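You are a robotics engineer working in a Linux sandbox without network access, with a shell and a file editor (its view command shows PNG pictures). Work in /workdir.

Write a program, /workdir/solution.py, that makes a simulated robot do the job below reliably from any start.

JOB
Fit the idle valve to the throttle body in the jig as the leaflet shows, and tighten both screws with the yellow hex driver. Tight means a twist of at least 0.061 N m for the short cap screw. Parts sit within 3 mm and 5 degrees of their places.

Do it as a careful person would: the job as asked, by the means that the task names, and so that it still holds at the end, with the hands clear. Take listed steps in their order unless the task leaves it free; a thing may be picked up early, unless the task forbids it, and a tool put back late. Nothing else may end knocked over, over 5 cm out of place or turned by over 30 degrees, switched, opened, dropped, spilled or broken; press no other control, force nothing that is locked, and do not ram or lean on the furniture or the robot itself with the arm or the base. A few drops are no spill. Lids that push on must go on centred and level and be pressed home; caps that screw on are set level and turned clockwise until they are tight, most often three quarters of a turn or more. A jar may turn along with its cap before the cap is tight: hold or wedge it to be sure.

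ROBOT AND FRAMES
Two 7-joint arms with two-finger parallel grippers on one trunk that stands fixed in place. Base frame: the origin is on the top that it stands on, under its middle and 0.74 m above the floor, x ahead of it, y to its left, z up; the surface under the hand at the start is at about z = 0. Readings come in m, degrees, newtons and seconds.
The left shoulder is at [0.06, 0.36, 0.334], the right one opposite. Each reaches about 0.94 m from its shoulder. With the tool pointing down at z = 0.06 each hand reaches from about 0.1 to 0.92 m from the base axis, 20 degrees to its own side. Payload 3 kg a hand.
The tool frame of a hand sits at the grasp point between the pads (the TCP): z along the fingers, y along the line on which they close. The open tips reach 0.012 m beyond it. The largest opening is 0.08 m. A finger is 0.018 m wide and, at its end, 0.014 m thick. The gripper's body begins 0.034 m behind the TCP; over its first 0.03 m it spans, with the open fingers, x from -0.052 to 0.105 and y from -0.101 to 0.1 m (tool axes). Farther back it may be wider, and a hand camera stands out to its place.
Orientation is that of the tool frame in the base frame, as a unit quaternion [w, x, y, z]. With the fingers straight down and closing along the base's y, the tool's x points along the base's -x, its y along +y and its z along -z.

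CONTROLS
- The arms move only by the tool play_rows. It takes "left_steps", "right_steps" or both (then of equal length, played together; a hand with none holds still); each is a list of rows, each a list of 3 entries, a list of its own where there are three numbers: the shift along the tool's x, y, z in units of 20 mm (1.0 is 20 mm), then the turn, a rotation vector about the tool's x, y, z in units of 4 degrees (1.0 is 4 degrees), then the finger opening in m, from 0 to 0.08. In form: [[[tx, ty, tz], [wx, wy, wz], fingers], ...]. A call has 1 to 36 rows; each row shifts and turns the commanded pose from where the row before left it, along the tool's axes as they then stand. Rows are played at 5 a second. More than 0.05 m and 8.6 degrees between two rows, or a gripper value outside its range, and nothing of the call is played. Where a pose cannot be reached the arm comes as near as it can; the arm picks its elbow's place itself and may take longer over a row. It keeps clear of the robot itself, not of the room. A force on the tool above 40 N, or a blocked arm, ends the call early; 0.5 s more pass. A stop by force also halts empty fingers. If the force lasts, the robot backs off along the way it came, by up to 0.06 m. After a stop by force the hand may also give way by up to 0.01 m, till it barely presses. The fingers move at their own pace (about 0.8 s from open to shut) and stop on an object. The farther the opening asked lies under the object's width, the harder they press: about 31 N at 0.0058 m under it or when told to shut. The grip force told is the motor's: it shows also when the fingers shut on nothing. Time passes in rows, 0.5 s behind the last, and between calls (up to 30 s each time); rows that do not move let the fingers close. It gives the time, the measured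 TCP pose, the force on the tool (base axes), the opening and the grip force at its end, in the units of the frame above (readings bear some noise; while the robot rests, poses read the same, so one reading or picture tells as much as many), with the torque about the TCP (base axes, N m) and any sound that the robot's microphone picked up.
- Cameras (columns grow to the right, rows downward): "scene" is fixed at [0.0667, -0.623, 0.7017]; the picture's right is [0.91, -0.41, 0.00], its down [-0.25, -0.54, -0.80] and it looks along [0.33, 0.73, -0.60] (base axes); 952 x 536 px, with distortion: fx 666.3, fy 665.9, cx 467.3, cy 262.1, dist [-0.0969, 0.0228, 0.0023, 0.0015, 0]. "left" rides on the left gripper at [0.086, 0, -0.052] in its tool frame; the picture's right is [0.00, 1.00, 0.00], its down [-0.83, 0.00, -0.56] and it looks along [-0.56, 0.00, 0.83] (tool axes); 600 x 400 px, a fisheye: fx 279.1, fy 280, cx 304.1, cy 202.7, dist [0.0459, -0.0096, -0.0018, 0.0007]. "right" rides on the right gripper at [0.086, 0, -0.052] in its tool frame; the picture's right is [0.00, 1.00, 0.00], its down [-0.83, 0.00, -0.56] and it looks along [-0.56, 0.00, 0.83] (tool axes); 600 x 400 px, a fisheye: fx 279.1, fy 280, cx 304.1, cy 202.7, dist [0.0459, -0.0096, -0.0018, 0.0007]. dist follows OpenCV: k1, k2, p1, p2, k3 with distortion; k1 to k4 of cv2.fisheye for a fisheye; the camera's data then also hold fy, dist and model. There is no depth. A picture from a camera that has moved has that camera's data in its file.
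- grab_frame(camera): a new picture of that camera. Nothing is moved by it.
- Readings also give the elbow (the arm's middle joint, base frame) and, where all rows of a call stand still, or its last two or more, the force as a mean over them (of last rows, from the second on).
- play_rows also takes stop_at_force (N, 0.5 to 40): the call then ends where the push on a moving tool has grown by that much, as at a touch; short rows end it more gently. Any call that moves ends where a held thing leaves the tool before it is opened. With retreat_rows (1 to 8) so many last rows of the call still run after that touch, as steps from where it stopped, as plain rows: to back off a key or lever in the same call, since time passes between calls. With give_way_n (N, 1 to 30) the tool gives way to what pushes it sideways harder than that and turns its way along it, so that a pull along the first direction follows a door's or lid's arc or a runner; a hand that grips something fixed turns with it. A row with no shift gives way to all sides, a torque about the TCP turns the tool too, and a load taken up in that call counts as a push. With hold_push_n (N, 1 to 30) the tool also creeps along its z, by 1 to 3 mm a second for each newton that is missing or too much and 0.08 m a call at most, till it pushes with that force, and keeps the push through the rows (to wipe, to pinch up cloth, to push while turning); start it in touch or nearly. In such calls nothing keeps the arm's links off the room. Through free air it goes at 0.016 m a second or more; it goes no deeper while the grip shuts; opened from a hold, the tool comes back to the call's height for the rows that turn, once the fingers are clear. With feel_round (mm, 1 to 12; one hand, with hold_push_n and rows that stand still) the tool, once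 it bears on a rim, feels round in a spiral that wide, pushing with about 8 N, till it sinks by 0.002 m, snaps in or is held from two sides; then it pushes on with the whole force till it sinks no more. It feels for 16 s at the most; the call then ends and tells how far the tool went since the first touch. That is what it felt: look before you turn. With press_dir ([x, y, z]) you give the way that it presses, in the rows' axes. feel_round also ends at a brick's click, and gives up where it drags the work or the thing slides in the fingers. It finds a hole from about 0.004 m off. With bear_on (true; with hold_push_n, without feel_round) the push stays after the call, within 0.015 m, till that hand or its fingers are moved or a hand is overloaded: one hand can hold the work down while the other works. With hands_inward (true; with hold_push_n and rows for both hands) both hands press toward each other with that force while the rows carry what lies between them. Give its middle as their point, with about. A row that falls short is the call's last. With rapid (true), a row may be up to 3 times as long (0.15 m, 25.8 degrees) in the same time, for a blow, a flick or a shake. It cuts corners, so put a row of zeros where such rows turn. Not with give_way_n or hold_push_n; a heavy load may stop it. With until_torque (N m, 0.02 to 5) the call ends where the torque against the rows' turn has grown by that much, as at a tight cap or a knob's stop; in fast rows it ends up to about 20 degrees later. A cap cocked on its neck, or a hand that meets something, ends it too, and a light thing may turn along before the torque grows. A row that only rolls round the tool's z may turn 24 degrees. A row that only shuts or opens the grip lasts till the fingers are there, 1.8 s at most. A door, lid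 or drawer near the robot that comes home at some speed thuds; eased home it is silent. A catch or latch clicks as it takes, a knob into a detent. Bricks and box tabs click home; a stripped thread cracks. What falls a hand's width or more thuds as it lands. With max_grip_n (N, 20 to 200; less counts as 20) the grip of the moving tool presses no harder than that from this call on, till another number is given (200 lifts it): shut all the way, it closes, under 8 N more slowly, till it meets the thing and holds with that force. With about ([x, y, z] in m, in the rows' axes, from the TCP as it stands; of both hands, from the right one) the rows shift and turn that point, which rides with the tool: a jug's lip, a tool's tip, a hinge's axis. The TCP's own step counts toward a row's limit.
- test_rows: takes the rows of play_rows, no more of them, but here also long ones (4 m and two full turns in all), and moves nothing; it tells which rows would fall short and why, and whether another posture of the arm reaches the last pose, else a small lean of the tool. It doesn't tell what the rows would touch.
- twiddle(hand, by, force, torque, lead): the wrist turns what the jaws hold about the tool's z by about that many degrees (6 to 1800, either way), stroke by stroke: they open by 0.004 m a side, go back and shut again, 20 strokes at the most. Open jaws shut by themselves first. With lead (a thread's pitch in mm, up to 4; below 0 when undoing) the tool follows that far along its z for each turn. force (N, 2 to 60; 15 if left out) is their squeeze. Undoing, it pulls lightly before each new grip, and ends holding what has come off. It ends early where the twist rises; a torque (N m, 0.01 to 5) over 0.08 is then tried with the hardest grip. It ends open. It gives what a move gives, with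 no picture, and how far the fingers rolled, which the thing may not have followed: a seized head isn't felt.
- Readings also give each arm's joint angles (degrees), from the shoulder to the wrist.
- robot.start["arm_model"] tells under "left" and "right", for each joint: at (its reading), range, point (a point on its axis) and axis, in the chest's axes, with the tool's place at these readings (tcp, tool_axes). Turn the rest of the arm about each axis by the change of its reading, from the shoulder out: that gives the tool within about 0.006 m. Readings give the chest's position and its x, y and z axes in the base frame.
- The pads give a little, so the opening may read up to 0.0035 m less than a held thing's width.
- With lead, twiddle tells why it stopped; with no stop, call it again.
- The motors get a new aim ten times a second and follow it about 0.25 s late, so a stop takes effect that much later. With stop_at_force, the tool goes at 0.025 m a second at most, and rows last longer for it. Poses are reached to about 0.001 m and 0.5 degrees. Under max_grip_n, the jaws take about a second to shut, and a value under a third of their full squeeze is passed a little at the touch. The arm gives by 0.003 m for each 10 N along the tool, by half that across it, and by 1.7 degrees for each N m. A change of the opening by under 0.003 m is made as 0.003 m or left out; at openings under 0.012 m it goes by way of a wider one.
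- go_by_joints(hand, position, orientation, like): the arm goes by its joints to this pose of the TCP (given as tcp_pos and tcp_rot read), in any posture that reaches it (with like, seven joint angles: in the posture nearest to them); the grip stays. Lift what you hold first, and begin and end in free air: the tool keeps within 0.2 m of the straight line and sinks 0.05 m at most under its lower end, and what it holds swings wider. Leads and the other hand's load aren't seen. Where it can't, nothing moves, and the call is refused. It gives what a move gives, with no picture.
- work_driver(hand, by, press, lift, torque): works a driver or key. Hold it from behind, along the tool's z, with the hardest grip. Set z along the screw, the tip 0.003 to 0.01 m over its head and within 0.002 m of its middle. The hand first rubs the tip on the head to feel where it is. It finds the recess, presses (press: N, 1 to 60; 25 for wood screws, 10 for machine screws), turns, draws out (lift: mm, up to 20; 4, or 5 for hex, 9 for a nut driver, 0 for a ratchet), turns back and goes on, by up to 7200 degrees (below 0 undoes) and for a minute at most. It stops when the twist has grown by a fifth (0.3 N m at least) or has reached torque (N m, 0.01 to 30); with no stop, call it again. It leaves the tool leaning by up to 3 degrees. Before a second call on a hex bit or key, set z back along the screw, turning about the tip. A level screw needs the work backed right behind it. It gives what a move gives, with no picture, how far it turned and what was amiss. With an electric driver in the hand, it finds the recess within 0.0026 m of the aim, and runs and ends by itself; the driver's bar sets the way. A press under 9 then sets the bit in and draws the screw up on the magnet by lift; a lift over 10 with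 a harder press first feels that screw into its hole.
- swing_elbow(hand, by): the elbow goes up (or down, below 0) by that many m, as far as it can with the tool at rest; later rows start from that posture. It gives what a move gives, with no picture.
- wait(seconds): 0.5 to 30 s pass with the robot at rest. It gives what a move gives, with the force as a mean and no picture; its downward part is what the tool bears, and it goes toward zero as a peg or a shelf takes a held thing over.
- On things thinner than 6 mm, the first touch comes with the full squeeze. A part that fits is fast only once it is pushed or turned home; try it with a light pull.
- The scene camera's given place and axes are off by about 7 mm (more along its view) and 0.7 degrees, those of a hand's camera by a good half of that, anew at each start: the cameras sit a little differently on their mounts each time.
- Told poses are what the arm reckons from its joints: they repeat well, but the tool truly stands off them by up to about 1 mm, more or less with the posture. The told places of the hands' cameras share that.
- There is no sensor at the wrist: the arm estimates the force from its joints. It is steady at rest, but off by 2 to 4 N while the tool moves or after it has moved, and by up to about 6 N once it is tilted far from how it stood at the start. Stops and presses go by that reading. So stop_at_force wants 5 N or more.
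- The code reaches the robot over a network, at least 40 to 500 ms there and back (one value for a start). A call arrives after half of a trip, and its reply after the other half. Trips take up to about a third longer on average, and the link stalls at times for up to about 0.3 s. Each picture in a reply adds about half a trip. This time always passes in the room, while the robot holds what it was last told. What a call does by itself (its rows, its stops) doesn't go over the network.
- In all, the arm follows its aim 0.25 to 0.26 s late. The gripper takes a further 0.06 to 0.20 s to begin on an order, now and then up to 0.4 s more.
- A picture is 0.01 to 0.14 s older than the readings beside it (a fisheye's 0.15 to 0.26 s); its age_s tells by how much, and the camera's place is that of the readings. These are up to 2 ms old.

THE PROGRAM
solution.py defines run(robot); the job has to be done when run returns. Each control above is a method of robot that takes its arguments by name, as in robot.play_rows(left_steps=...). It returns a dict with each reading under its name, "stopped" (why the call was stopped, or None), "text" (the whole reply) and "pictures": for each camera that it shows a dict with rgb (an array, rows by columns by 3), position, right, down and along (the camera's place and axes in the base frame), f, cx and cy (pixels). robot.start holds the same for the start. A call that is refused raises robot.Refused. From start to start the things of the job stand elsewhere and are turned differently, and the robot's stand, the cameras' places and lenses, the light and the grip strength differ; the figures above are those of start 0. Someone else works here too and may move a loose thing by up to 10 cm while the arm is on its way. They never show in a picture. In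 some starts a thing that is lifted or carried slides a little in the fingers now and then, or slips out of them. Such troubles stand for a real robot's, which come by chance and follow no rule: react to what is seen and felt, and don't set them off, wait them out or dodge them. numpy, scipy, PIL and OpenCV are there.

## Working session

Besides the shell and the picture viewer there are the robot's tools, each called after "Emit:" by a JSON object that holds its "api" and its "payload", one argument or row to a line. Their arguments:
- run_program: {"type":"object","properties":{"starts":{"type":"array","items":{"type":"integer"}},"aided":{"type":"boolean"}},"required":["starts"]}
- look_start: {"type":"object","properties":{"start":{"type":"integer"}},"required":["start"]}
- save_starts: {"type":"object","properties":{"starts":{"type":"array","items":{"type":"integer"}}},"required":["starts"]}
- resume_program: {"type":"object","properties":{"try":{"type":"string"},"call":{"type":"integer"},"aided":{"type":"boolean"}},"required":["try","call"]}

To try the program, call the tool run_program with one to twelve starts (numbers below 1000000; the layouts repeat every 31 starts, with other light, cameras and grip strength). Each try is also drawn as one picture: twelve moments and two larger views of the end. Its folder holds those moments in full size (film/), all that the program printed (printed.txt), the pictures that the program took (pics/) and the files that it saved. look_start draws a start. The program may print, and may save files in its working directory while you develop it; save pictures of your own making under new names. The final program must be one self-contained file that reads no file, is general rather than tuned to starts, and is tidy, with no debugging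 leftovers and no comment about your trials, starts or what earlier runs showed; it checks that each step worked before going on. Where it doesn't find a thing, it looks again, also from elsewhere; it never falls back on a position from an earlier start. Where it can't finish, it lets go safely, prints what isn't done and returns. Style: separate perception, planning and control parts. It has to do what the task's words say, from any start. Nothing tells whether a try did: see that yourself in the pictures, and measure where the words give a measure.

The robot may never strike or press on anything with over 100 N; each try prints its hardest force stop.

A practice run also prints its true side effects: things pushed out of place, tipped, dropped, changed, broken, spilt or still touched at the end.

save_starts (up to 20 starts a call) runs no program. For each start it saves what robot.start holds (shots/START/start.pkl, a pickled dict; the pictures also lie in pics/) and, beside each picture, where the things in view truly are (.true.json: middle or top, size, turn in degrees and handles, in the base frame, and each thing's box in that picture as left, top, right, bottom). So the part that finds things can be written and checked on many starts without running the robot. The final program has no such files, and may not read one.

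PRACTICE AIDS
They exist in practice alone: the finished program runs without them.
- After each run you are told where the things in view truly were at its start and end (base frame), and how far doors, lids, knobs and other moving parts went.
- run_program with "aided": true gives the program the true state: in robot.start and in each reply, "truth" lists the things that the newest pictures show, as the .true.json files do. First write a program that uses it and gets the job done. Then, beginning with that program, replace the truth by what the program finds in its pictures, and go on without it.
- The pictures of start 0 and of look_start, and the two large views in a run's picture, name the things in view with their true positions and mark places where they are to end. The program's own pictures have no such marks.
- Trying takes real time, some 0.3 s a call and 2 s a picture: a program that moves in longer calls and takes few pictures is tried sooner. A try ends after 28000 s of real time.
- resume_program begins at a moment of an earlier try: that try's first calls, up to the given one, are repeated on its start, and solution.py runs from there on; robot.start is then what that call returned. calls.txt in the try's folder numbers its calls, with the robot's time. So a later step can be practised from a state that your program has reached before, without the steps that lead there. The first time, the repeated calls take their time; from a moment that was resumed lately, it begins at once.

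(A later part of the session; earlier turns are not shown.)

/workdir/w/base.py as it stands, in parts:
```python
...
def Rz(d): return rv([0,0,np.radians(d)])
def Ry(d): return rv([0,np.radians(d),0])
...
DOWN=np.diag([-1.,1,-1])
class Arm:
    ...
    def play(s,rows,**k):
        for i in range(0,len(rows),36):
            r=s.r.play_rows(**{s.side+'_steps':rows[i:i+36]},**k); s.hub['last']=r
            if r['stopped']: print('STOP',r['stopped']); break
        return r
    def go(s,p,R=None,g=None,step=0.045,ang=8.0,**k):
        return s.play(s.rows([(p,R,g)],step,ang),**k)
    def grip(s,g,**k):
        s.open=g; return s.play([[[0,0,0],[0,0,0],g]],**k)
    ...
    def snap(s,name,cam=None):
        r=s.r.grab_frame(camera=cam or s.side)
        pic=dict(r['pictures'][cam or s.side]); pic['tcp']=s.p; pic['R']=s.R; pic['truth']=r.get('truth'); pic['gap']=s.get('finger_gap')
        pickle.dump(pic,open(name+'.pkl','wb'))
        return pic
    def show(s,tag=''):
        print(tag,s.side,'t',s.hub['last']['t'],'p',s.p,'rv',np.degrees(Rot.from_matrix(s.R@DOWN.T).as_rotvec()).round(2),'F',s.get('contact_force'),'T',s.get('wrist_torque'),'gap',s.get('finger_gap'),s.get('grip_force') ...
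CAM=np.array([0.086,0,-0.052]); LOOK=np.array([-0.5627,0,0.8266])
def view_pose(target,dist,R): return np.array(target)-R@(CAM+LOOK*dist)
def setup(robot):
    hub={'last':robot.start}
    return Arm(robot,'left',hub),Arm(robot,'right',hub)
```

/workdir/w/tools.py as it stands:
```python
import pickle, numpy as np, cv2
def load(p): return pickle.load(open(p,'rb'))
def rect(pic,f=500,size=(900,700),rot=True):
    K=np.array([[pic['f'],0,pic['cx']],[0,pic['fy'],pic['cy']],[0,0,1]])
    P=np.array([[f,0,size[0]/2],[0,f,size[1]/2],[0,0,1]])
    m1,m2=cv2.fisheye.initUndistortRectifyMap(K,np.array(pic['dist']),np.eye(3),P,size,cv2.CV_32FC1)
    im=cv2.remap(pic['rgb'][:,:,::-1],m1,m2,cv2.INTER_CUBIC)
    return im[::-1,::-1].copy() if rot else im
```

View /workdir/w/a.jpg

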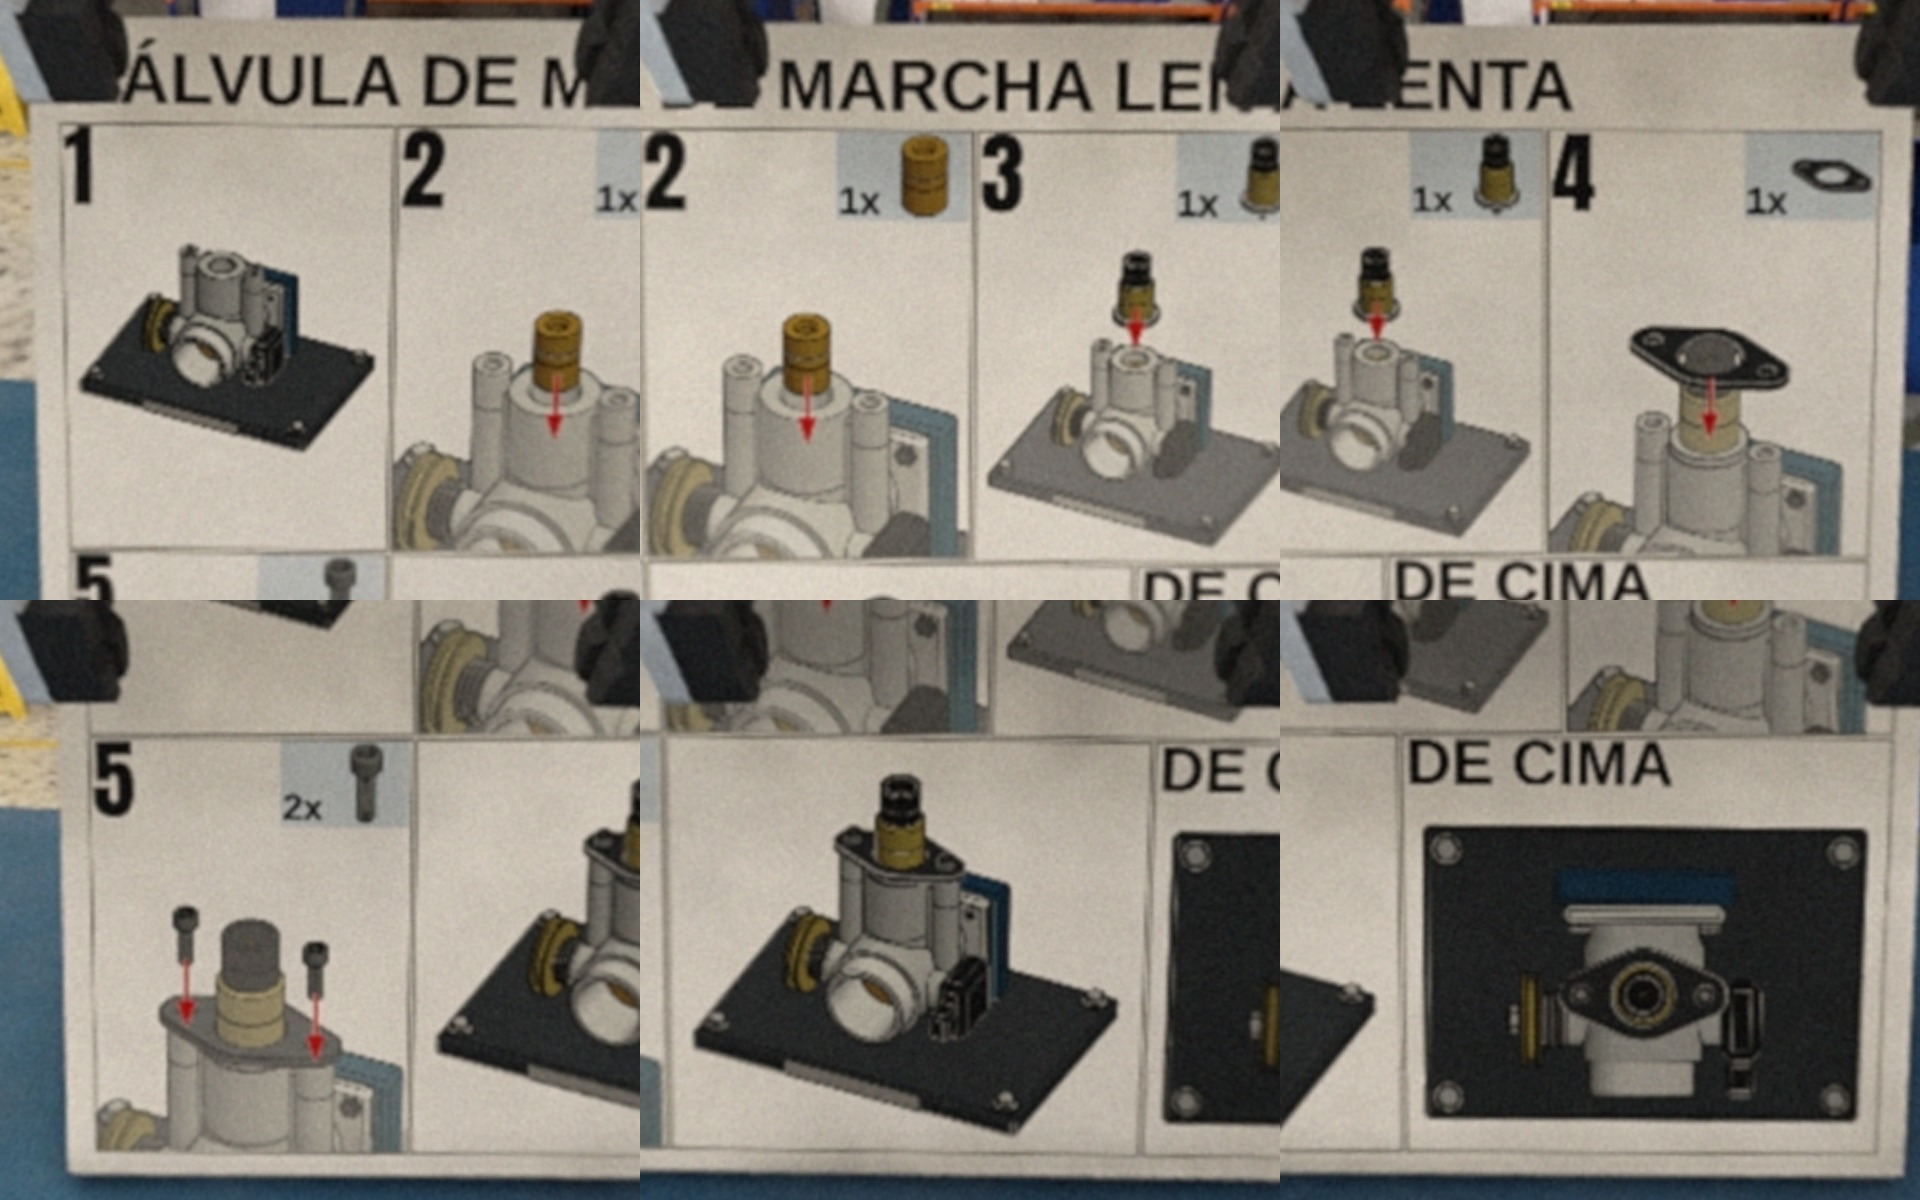

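```bash
cd /workdir/w; python3 -c "
from tools import *
ims=[rect(load(f'../runs/004_start0/top{k}.pkl'),f=600,size=(900,760)) for k in [0,1,2]]
cv2.imwrite('a.jpg',np.hstack(ims[:2]),[1,92]);cv2.imwrite('b.jpg',ims[2],[1,92])
"
```

```text
(no output)
```

View /workdir/w/a.jpg

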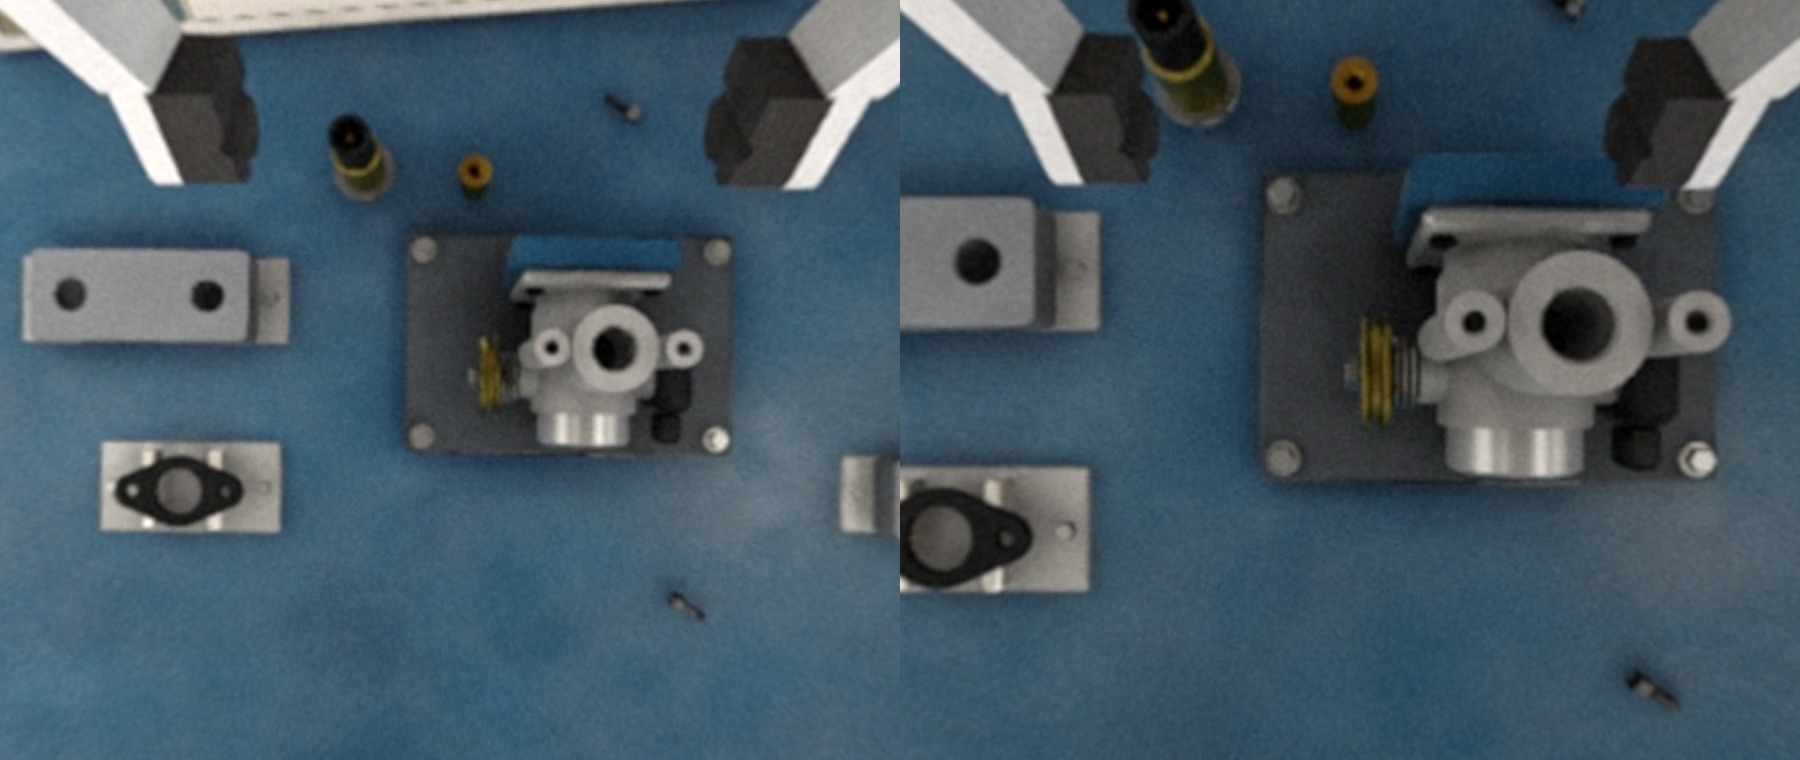

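View /workdir/w/b.jpg

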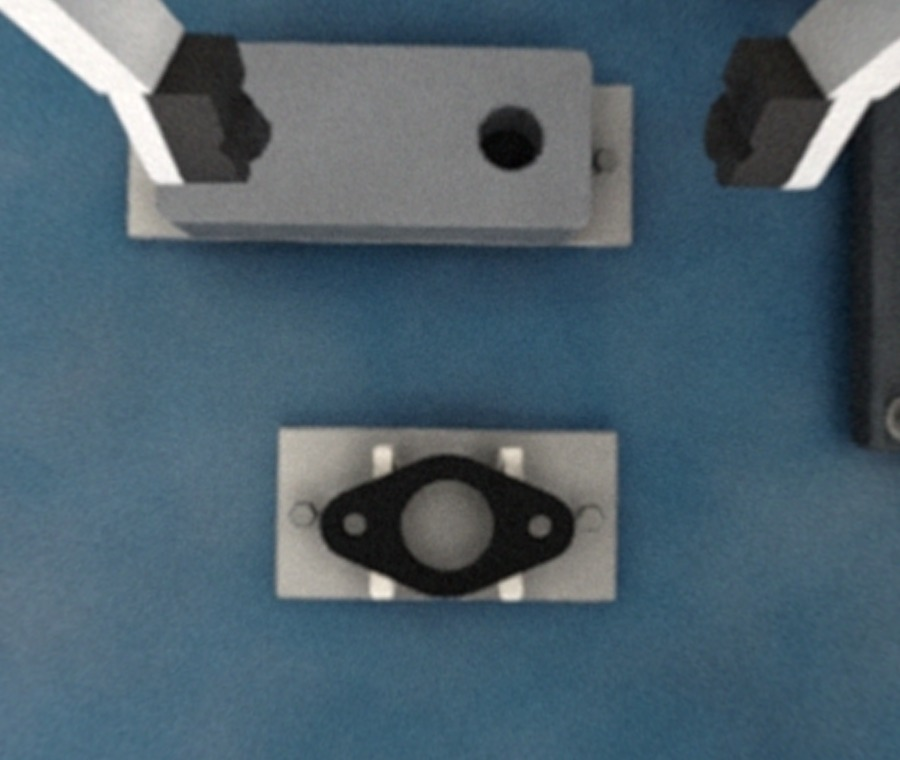

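```bash
cd /workdir
cat > w/e2.py <<'E'
def look(eye,target,up=(0,0,1)):
    # tool pose so the camera at eye looks at target with the hand above the camera
    a=np.array(target,float)-eye; a/=np.linalg.norm(a)
    d=np.array(up,float)-a*(a@np.array(up,float)); d/=np.linalg.norm(d)
    r=np.cross(d,a)
    Rc=np.array([[0,1,0],[-0.8266,0,-0.5627],[-0.5627,0,0.8266]]).T
    R=np.column_stack([r,d,a])@Rc.T
    return np.array(eye)-R@CAM,R
def T(robot,name): return [t for t in robot.start['truth'] if t['name']==name]
def run(robot):
    L,Rr=setup(robot)
    P=np.array([0.30,0.0,0.27])
    Rr.go([0.35,-0.35,0.38],DOWN)
    p,R=look(P+[0,-0.11,-0.03],P+[0,0,-0.03])
    rows=Rr.rows([(p+[0,-0.08,0.03],R)])
    print(robot.test_rows(right_steps=rows))
    Rr.play(rows); Rr.show('side')
    for name,z,g in [('stepper motor',0.055,0.0),('valve slide',0.027,0.0)]:
        c=np.array(T(robot,name)[0]['centre'])
        L.go([c[0],c[1],0.36],DOWN)
        L.go([c[0],c[1],0.12],DOWN,0.05); L.go([c[0],c[1],z],DOWN,step=0.02); L.go([c[0],c[1],z],DOWN); L.show('at'); L.snap(name[:5]+'_open')
        L.grip(0.0,max_grip_n=30); L.show('grip'); L.snap(name[:5]+'_held')
        L.go([c[0],c[1],0.27],DOWN)
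        L.go(P,DOWN); L.go(P,DOWN); L.snap(name[:5]+'_air')
        p,R=look(P+[0,-0.125,-0.035],P+[0,0,-0.035])
        Rr.go(p,R); Rr.go(p,R); Rr.show('side'); L.show('left'); Rr.snap(name[:5]+'_side')
        Rr.go(p+[0,-0.02,-0.07],R); Rr.snap(name[:5]+'_below')
        Rr.go(p+[0,-0.08,0.0],R)
        L.go([c[0],c[1],0.27],DOWN);L.go([c[0],c[1],z+0.01],DOWN);L.go([c[0],c[1],z],DOWN,step=0.005)
        L.grip(0.05); L.go([c[0],c[1],0.27],DOWN)
E
cat w/base.py w/e2.py > solution.py
```

```text
(no output)
```

Emit:
{"api": "run_program", "payload": {
  "starts": [16],
  "aided": true
}}

```text
start 16: the program ran to its end; ended at 59 s after 47 calls; force stops 4, the hardest at 62 N; side effects: none; picture: runs/005_start16/film.png
truly, at the start (base frame, m): valve slide middle [0.249, 0.115, 0.012], turned -99.0 degrees; stepper motor middle [0.383, 0.178, 0.03], turned 66.0 degrees; retaining plate middle [0.29, 0.025, 0.016], turned -90.0 degrees; short cap screw middle [0.229, -0.067, 0.003], turned 61.0 degrees; short cap screw middle [0.397, -0.302, 0.003], turned 69.0 degrees; small hex driver middle [0.4, -0.435, 0.08], turned -90.0 degrees; idle valve leaflet middle [0.608, -0.119, 0.133], turned -88.0 degrees
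truly, at the end (base frame, m): valve slide middle [0.229, 0.094, 0.008], turned -41.0 degrees; stepper motor middle [0.338, 0.14, 0.013], turned 148.0 degrees; retaining plate middle [0.29, 0.025, 0.016], turned -90.0 degrees; short cap screw middle [0.229, -0.067, 0.003], turned 61.0 degrees; short cap screw middle [0.397, -0.302, 0.003], turned 69.0 degrees; idle valve leaflet middle [0.608, -0.119, 0.133], turned -88.0 degrees; small hex driver middle [0.4, -0.435, 0.08], turned -90.0 degrees
0.133], 'size': [0.42, 0.193, 0.265], 'yaw': -88.0, 'tilt': 0, 'foot_top_z': [0.0, 0.265]}], 'pictures': {}}
side right t 5.1 p [ 0.2996 -0.0986  0.3121] rv [ 43.66 -43.26  82.18] F [2.7, 0.1, 3.8] T [-0.11, 0.09, 0.3] gap 0.0799 0.1 J [15.6, -47.4, 16.2, 171.3, 82.1, 57.9, -111.8]
at left t 11.6 p [0.3833 0.1786 0.0556] rv [ 0.34 -0.11  0.11] F [-0.2, 1.5, -0.2] T [-0.17, 0.03, -0.07] gap 0.05 0.0 J [18.1, 11.1, 8.5, 159.8, -11.7, 9.5, 38.0]
grip left t 13.1 p [0.3835 0.1786 0.0557] rv [ 0.34 -0.11  0.11] F [-0.1, 1.5, 0.3] T [-0.18, 0.01, -0.07] gap 0.018 29.8 J [18.1, 11.1, 8.5, 159.8, -11.7, 9.5, 38.0]
STOP stopped in row 2 (left hand): the force on the tool passed its limit at 62 N (the readings are from after the stop) (hand on the other arm); the commanded pose is now the measured one
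STOP stopped in row 2 (right hand): the force on the tool passed its limit at 59 N (the readings are from after the stop) (hand on the other arm); the commanded pose is now the measured one
side right t 20.5 p [ 0.3067 -0.0599  0.2949] rv [ 45.45 -46.5   80.36] F [3.5, 0.3, 4.9] T [-0.17, 0.31, 0.34] gap 0.0799 0.0 J [18.8, -37.6, 20.4, 168.1, 95.7, 52.2, -120.5]
left left t 20.5 p [0.3017 0.0233 0.2468] rv [-4.36  1.38  1.03] F [1.2, -0.3, -2.1] T [-0.06, 0.04, -0.21] gap 0.018 30.0 J [26.2, -19.2, 27.8, 151.3, 18.0, 44.4, 41.2]
at left t 38.1 p [0.2488 0.1153 0.0275] rv [ 0.23 -0.34  0.  ] F [0.5, 0.4, -0.6] T [-0.06, -0.01, -0.02] gap 0.05 0.1 J [40.7, 14.8, -0.7, 164.9, -50.1, 0.2, 90.1]
grip left t 39.7 p [0.2488 0.1152 0.0274] rv [ 0.23 -0.34  0.  ] F [0.5, 0.5, -0.5] T [-0.05, 0.0, -0.01] gap 0.015 29.9 J [40.6, 14.8, -0.6, 164.9, -50.0, 0.2, 90.1]
STOP stopped in row 2 (left hand): the held thing left the tool; the commanded pose is now the measured one
STOP stopped in row 2 (left hand): the force on the tool passed its limit at 50 N (the readings are from after the stop) (hand on the other arm); the commanded pose is now the measured one
STOP stopped in row 2 (left hand): the force on the tool passed its limit at 62 N (the readings are from after the stop) (hand on the other arm); the commanded pose is now the measured one
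side right t 46.7 p [ 0.3065 -0.0688  0.2792] rv [ 46.62 -46.22  79.67] F [3.5, -5.1, 1.6] T [0.13, 0.36, 0.29] gap 0.0799 0.0 J [18.8, -35.5, 18.5, 169.2, 96.6, 52.9, -123.7]
left left t 46.7 p [0.3033 0.0196 0.2641] rv [-5.84  0.   -0.11] F [0.6, -0.2, 1.6] T [-0.07, 0.04, -0.03] gap 0.0 23.3 J [26.2, -21.5, 27.7, 150.8, 19.0, 45.3, 39.4]
```

```bash
cd /workdir/w; head -c 900 ../runs/005_start16/printed.txt; cat ../runs/005_start16/calls.txt | tr '\n' ';'; python3 -c "
from tools import *
N=['stepp_open','stepp_held','stepp_side','valve_open','valve_held','valve_air']
ims=[load(f'../runs/005_start16/{k}.pkl')['rgb'][::-1,::-1,::-1] for k in N]
cv2.imwrite('a.jpg',np.vstack([np.hstack(ims[:3]),np.hstack(ims[3:])]),[1,92])
"
```

```text
{'stopped': None, 'text': 'every row is in reach', 'every row is in reach': '', 'truth': [{'name': 'valve slide', 'centre': [0.249, 0.115, 0.012], 'size': [0.016, 0.016, 0.024], 'yaw': -99.0, 'tilt': 0, 'foot_top_z': [0.0, 0.024]}, {'name': 'stepper motor', 'centre': [0.383, 0.178, 0.03], 'size': [0.031, 0.031, 0.06], 'yaw': 66.0, 'tilt': 0, 'foot_top_z': [0.0, 0.06]}, {'name': 'retaining plate', 'centre': [0.29, 0.025, 0.016], 'size': [0.066, 0.037, 0.004], 'yaw': -90.0, 'tilt': 0, 'foot_top_z': [0.014, 0.018]}, {'name': 'short cap screw', 'centre': [0.229, -0.067, 0.003], 'size': [0.008, 0.008, 0.021], 'yaw': 61.0, 'tilt': 84, 'foot_top_z': [-0.004, 0.01]}, {'name': 'short cap screw', 'centre': [0.397, -0.302, 0.003], 'size': [0.008, 0.008, 0.021], 'yaw': 69.0, 'tilt': 84, 'foot_top_z': [-0.003, 0.01]}, {'name': 'small hex driver', 'centre': [0.4, -0.435, 0.08], 'size': [0.031, 0.027, 1 1.6 s play_rows;2 1.8 s test_rows;3 5.1 s play_rows;4 7.2 s play_rows;5 9.2 s play_rows;6 10.7 s play_rows;7 11.6 s play_rows;8 11.8 s grab_frame;9 13.1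 s play_rows;10 13.3 s grab_frame;11 15.1 s play_rows;12 17.0 s play_rows;13 17.9 s play_rows;14 18.1 s grab_frame;15 19.2 s play_rows;16 20.5 s play_rows;17 20.7 s grab_frame;18 22.0 s play_rows;19 22.1 s grab_frame;20 24.3 s play_rows;21 26.0 s play_rows;22 27.7 s play_rows;23 29.0 s play_rows;24 30.3 s play_rows;25 32.0 s play_rows;26 33.5 s play_rows;27 35.4 s play_rows;28 37.2 s play_rows;29 38.1 s play_rows;30 38.3 s grab_frame;31 39.7 s play_rows;32 39.9 s grab_frame;33 41.4 s play_rows;34 43.2 s play_rows;35 44.1 s play_rows;36 44.4 s grab_frame;37 45.5 s play_rows;38 46.7 s play_rows;39 46.8 s grab_frame;40 48.2 s play_rows;41 48.4 s grab_frame;42 49.8 s play_rows;43 51.1 s play_rows;44 53.4 s play_rows;45 54.7 s play_rows;46 56.0 s play_rows;47 58.7 s play_rows;
```

View /workdir/w/a.jpg

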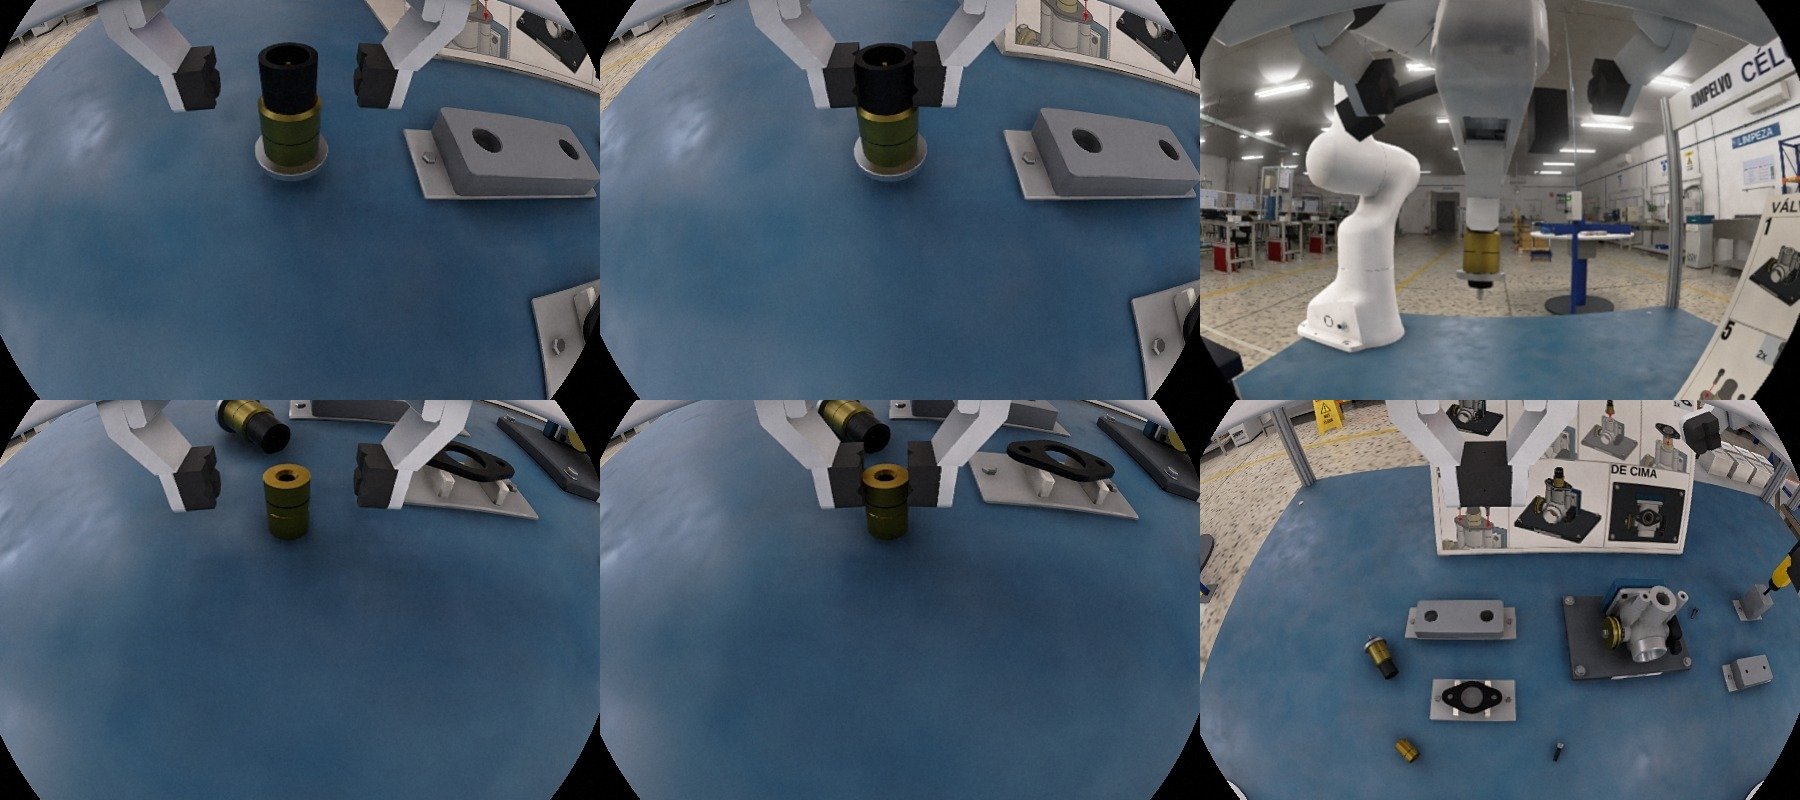

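View /workdir/runs/005_start16/film.png

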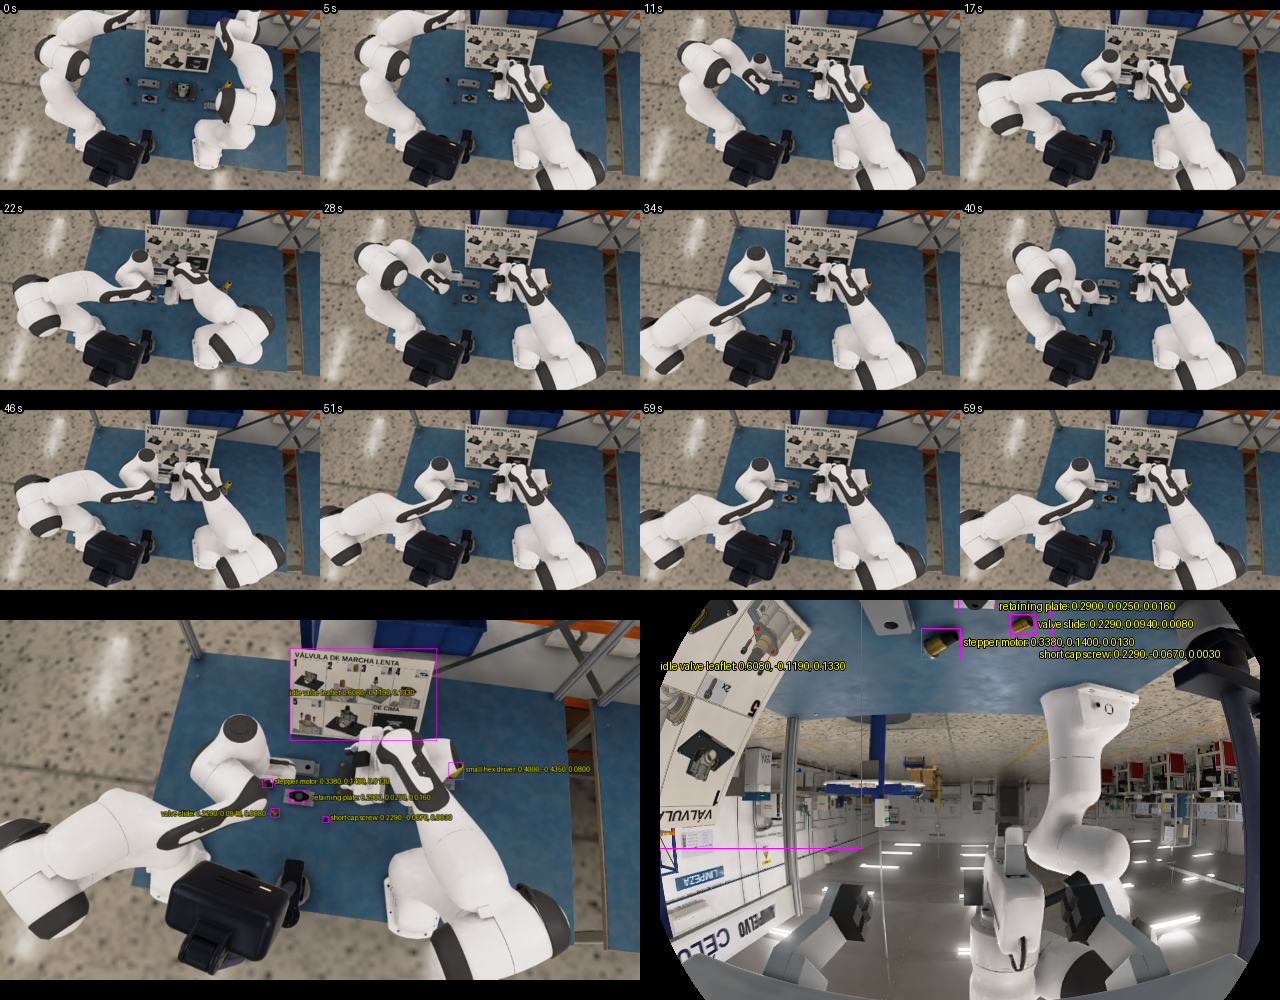

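```bash
cd /workdir
cat >> w/base.py <<'E'
def look(eye,target,up=(0,0,1)):
    a=np.array(target,float)-eye; a/=np.linalg.norm(a)
    d=np.array(up,float)-a*(a@np.array(up,float)); d/=np.linalg.norm(d)
    r=np.cross(d,a)
    Rc=np.array([[0,1,0],[-0.8266,0,-0.5627],[-0.5627,0,0.8266]]).T
    R=np.column_stack([r,d,a])@Rc.T
    return np.array(eye)-R@CAM,R
def T(robot,name): return [t for t in robot.start['truth'] if t['name']==name]
E
cat > w/e3.py <<'E'
def run(robot):
    L,Rr=setup(robot)
    P=np.array([0.33,0.12,0.27])
    Rr.go([0.35,-0.35,0.38],DOWN)
    p,R=look(P+[0,-0.26,0.0],P+[0,0,0.0])
    Rr.go(p+[0,-0.03,0.0],R); Rr.go(p,R); Rr.show('side')
    L.go([0.35,0.2,0.36],DOWN)
    for k,(yaw,g) in enumerate([(0,0.08),(45,0.08),(90,0.08),(90,0.0),(-45,0.03),(-90,0.03)]):
        L.go(P,Rz(yaw)@DOWN,g); L.go(P,Rz(yaw)@DOWN,g); L.show('hand'); Rr.snap(f'hand{k}')
    RL=Rz(-90)@DOWN
    for name,z,g in [('stepper motor',0.057,0.0),('valve slide',0.027,0.0)]:
        c=np.array(T(robot,name)[0]['centre'])
        L.go([c[0],c[1],0.27],DOWN,0.05)
        L.go([c[0],c[1],0.12],DOWN,0.05); L.go([c[0],c[1],z],DOWN,step=0.02); L.go([c[0],c[1],z],DOWN)
        L.grip(0.0,max_grip_n=200); L.show('grip')
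        L.go([c[0],c[1],0.27],DOWN)
        L.go(P+[0,0.02,0],RL); L.go(P,RL)
        p,R=look(P+[0,-0.15,-0.055],P+[0,0,-0.035])
        Rr.go(p+[0,-0.04,0],R); Rr.go(p,R); Rr.go(p,R); Rr.show('side'); L.show('left'); Rr.snap(name[:5]+'_side')
        Rr.go(p+[0,0.04,-0.06],R);Rr.go(p+[0,0.04,-0.06],R); Rr.snap(name[:5]+'_below')
        Rr.go(p+[0,-0.1,0.0],R)
        L.go(P+[0,0.05,0],DOWN)
        L.go([c[0],c[1],0.27],DOWN);L.go([c[0],c[1],z+0.01],DOWN);L.go([c[0],c[1],z-0.0003],DOWN,step=0.005)
        L.grip(0.05); L.go([c[0],c[1],0.27],DOWN)
    Rr.go([0.35,-0.45,0.38],DOWN)
    J=np.array([0.365,-0.03,0.11])
    k=0
    for yaw,tilt,d in [(0,0,0.17),(0,34,0.17),(-45,20,0.17),(-90,20,0.17),(-90,-15,0.19),(45,20,0.17),(90,20,0.17),(0,-25,0.2),(-45,-25,0.2)]:
        R=Rz(yaw)@Ry(tilt)@DOWN
        p=view_pose(J,d,R); L.go(p,R); L.go(p,R); L.show('jig'); L.snap(f'jig{k}'); k+=1
E
cat w/base.py w/e3.py > solution.py; python3 - <<'E'
import json
for s in (14,):
    print([(t['name'],t['centre']) for t in json.load(open(f'/workdir/shots/{s}/pics/000_scene.true.json'))['things']])
E
sed -i 's/J=np.array(\[0.365,-0.03,0.11\])/J=np.array([0.365,0.02,0.11])/' w/e3.py; cat w/base.py w/e3.py > solution.py
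```

```text
[('valve slide', [0.204, 0.179, 0.012]), ('stepper motor', [0.436, 0.093, 0.03]), ('retaining plate', [0.29, 0.225, 0.016]), ('short cap screw', [0.289, -0.245, 0.003]), ('short cap screw', [0.354, -0.153, 0.003]), ('idle valve leaflet', [0.603, -0.022, 0.133]), ('small hex driver', [0.4, -0.235, 0.08])]
```

```bash
cd /workdir; sed -i 's/J=np.array(\[0.365,0.02,0.11\])/J=np.array([0.355,-0.18,0.11])/; s/Rr.go(\[0.35,-0.45,0.38\],DOWN)/Rr.go([0.35,-0.35,0.38],DOWN); Rr.go([0.3,-0.68,0.38],DOWN); L.go([0.35,0,0.3],DOWN,0.08)/' w/e3.py; cat w/base.py w/e3.py > solution.py
```

```text
(no output)
```

Emit:
{"api": "run_program", "payload": {
  "starts": [16],
  "aided": true
}}

```text
start 16: the program ran to its end; ended at 133 s after 96 calls; force stops 0; side effects: none; picture: runs/006_start16/film.png
truly, at the start (base frame, m): valve slide middle [0.249, 0.115, 0.012], turned -99.0 degrees; stepper motor middle [0.383, 0.178, 0.03], turned 66.0 degrees; retaining plate middle [0.29, 0.025, 0.016], turned -90.0 degrees; short cap screw middle [0.229, -0.067, 0.003], turned 61.0 degrees; short cap screw middle [0.397, -0.302, 0.003], turned 69.0 degrees; small hex driver middle [0.4, -0.435, 0.08], turned -90.0 degrees; idle valve leaflet middle [0.608, -0.119, 0.133], turned -88.0 degrees
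truly, at the end (base frame, m): valve slide middle [0.249, 0.115, 0.012], turned -100.0 degrees; stepper motor middle [0.328, 0.1, 0.013], turned -26.0 degrees; retaining plate middle [0.29, 0.025, 0.016], turned -90.0 degrees; short cap screw middle [0.229, -0.067, 0.003], turned 61.0 degrees; short cap screw middle [0.397, -0.302, 0.003], turned 69.0 degrees; idle valve leaflet middle [0.608, -0.119, 0.133], turned -88.0 degrees; small hex driver middle [0.4, -0.435, 0.08], turned -90.0 degrees
.2685] rv [ 49.38 -49.24  79.77] F [2.5, -0.3, 4.6] T [-0.08, 0.11, 0.28] gap 0.0799 0.0 J [137.8, -67.2, -78.9, 156.1, 48.7, -23.9, -110.5]
left left t 46.7 p [0.3296 0.1201 0.2694] rv [  0.13   0.13 -89.84] F [0.6, 0.2, -0.2] T [-0.03, 0.04, 0.03] gap 0.0177 29.9 J [37.9, -28.6, 3.9, 157.1, 2.3, 51.6, -49.9]
STOP stopped in row 12 (left hand): the held thing left the tool; the commanded pose is now the measured one
grip left t 68.2 p [0.2488 0.1154 0.0266] rv [-0.11 -0.46  0.  ] F [-0.4, -0.6, 1.3] T [0.05, 0.01, -0.08] gap 0.015 29.9 J [41.7, 15.2, -1.9, 164.8, -51.0, -0.4, 90.8]
side right t 77.6 p [0.3304 0.0556 0.2689] rv [ 49.25 -49.12  79.91] F [2.7, 0.2, 3.9] T [-0.13, 0.09, 0.27] gap 0.0799 0.1 J [136.6, -64.0, -80.0, 157.7, 40.6, -22.0, -101.8]
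left left t 77.6 p [0.3295 0.1199 0.2705] rv [  0.13  -0.25 -90.16] F [1.0, 0.5, -1.0] T [-0.14, 0.05, 0.0] gap 0.015 29.9 J [40.5, -28.9, 1.3, 157.2, 0.7, 51.4, -48.9]
jig left t 104.2 p [ 0.3455 -0.1797  0.1992] rv [-0.11  0.34  0.  ] F [0.2, -0.7, -0.6] T [-0.02, 0.07, -0.04] gap 0.0799 0.1 J [26.1, 24.6, 38.5, 112.2, -19.4, 49.8, 74.8]
jig left t 107.0 p [ 0.3965 -0.1803  0.1898] rv [ 0.23 33.83  0.23] F [0.8, 2.0, -1.0] T [-0.23, -0.14, 0.11] gap 0.0799 0.0 J [19.1, 45.3, 41.9, 86.2, -0.8, 77.4, 57.1]
jig left t 110.1 p [ 0.3699 -0.1947  0.1961] rv [  7.33  19.14 -44.43] F [0.9, 1.4, 0.4] T [-0.13, 0.01, -0.01] gap 0.0799 0.1 J [25.7, 44.0, 44.8, 85.3, -21.9, 81.4, 28.6]
jig left t 113.2 p [ 0.3551 -0.2016  0.1958] rv [ 15.46  15.97 -88.92] F [0.2, 0.2, -0.7] T [-0.02, -0.04, -0.07] gap 0.0799 0.0 J [28.8, 44.9, 48.3, 85.9, -37.2, 85.3, -5.6]
jig left t 116.1 p [ 0.3552 -0.133   0.2058] rv [-12.25 -11.35 -89.44] F [0.6, -0.4, 0.0] T [0.01, 0.04, -0.04] gap 0.0799 0.0 J [-10.6, 27.2, 68.1, 128.9, -30.8, 31.6, -12.3]
jig left t 121.9 p [ 0.3701 -0.1653  0.197 ] rv [-7.8  18.9  44.65] F [1.3, 1.4, -0.6] T [-0.35, 0.03, -0.04] gap 0.0799 0.1 J [15.2, 24.8, 42.6, 116.7, 4.7, 41.2, 96.3]
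jig left t 125.2 p [ 0.3542 -0.1594  0.1968] rv [-15.46  15.71  88.77] F [1.4, 0.7, -1.4] T [-0.19, 0.09, -0.07] gap 0.0799 0.0 J [89.8, 15.7, -29.5, 126.7, 39.7, 27.0, 118.5]
jig left t 129.6 p [ 0.2836 -0.1801  0.2012] rv [ -0.12 -25.07  -0.12] F [-0.2, 0.2, 0.5] T [0.01, 0.1, -0.07] gap 0.0799 0.1 J [104.6, 16.3, -33.8, 124.5, -25.3, 36.5, 92.0]
jig left t 132.7 p [ 0.304  -0.129   0.2015] rv [ -9.6  -23.35 -44.44] F [-0.6, -0.4, -0.1] T [-0.05, 0.02, -0.07] gap 0.0799 0.1 J [90.0, 6.2, -28.1, 141.8, -25.1, 10.2, 41.2]
```

```bash
cd /workdir/w; python3 -c "
from tools import *
ims=[rect(load(f'../runs/006_start16/hand{k}.pkl'),f=520,size=(520,640))[:440] for k in range(6)]
cv2.imwrite('a.jpg',np.vstack([np.hstack(ims[:3]),np.hstack(ims[3:])]),[1,92])
ims=[rect(load(f'../runs/006_start16/{k}.pkl'),f=1200,size=(400,1600))[a:a+700] for k,a in [('stepp_side',400),('stepp_below',0),('valve_side',400),('valve_below',0)]]
cv2.imwrite('b.jpg',np.hstack(ims),[1,92])
"
```

```text
(no output)
```

View /workdir/w/a.jpg

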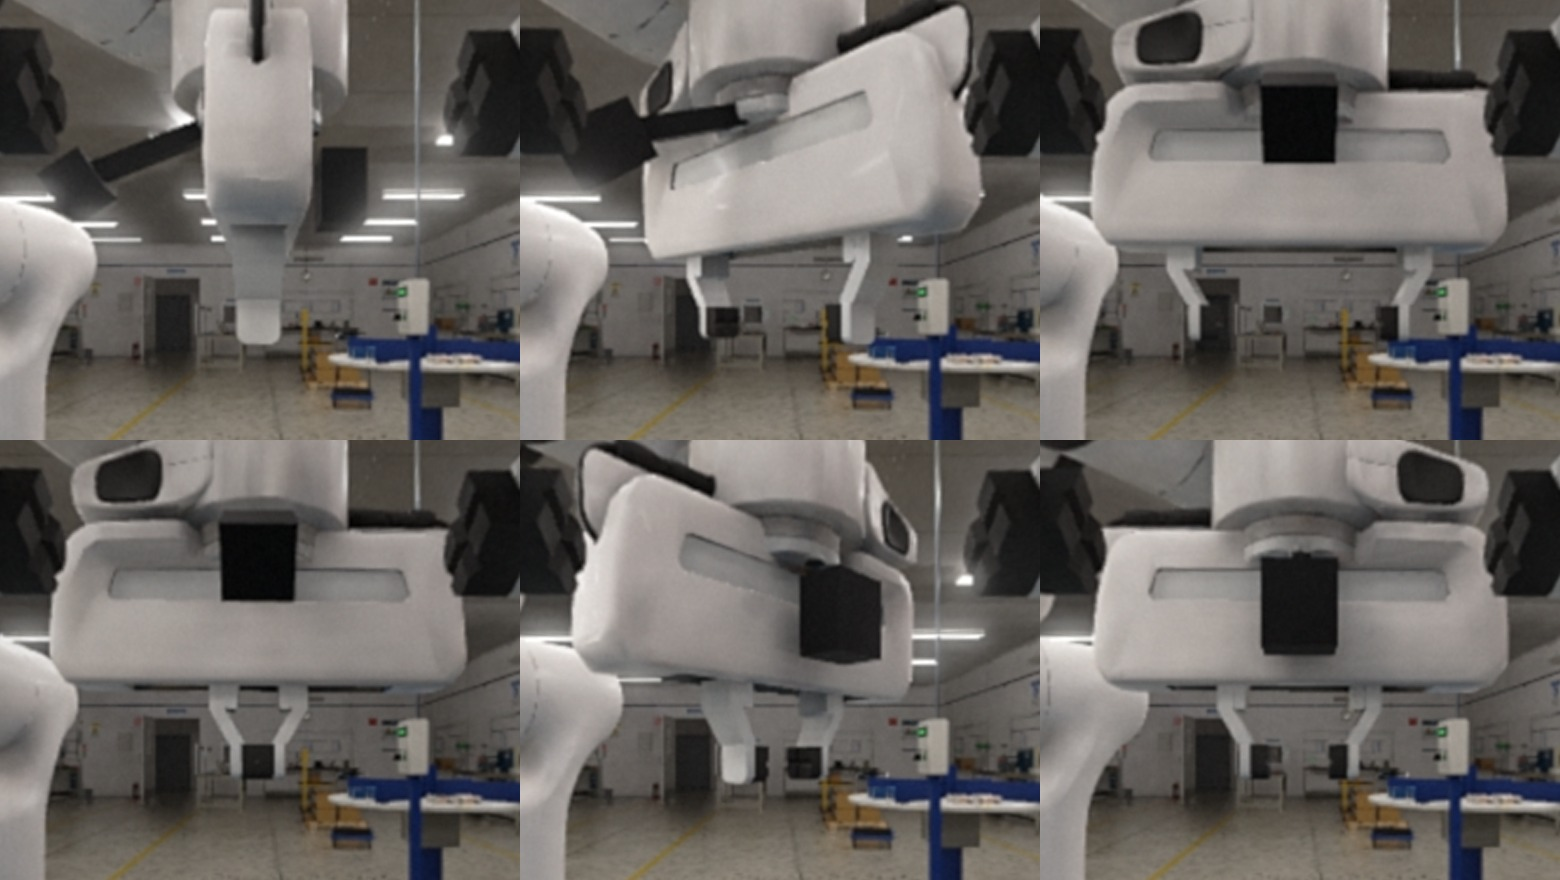

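View /workdir/w/b.jpg

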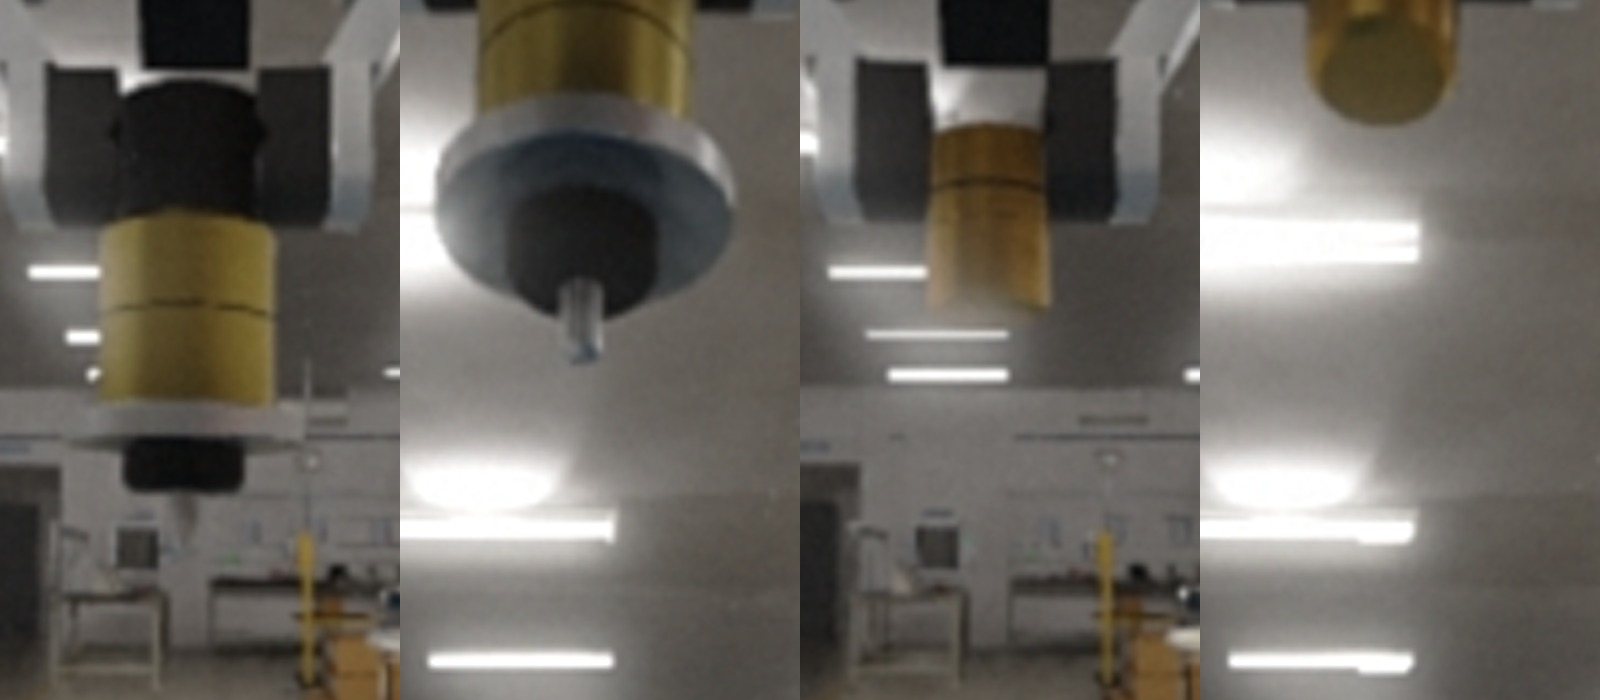

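```bash
cd /workdir/w; python3 -c "
from tools import *
ims=[rect(load(f'../runs/006_start16/jig{k}.pkl'),f=560,size=(600,520)) for k in [0,1,3,4,6,7]]
cv2.imwrite('a.jpg',np.vstack([np.hstack(ims[:3]),np.hstack(ims[3:])]),[1,92])
"
```

```text
(no output)
```

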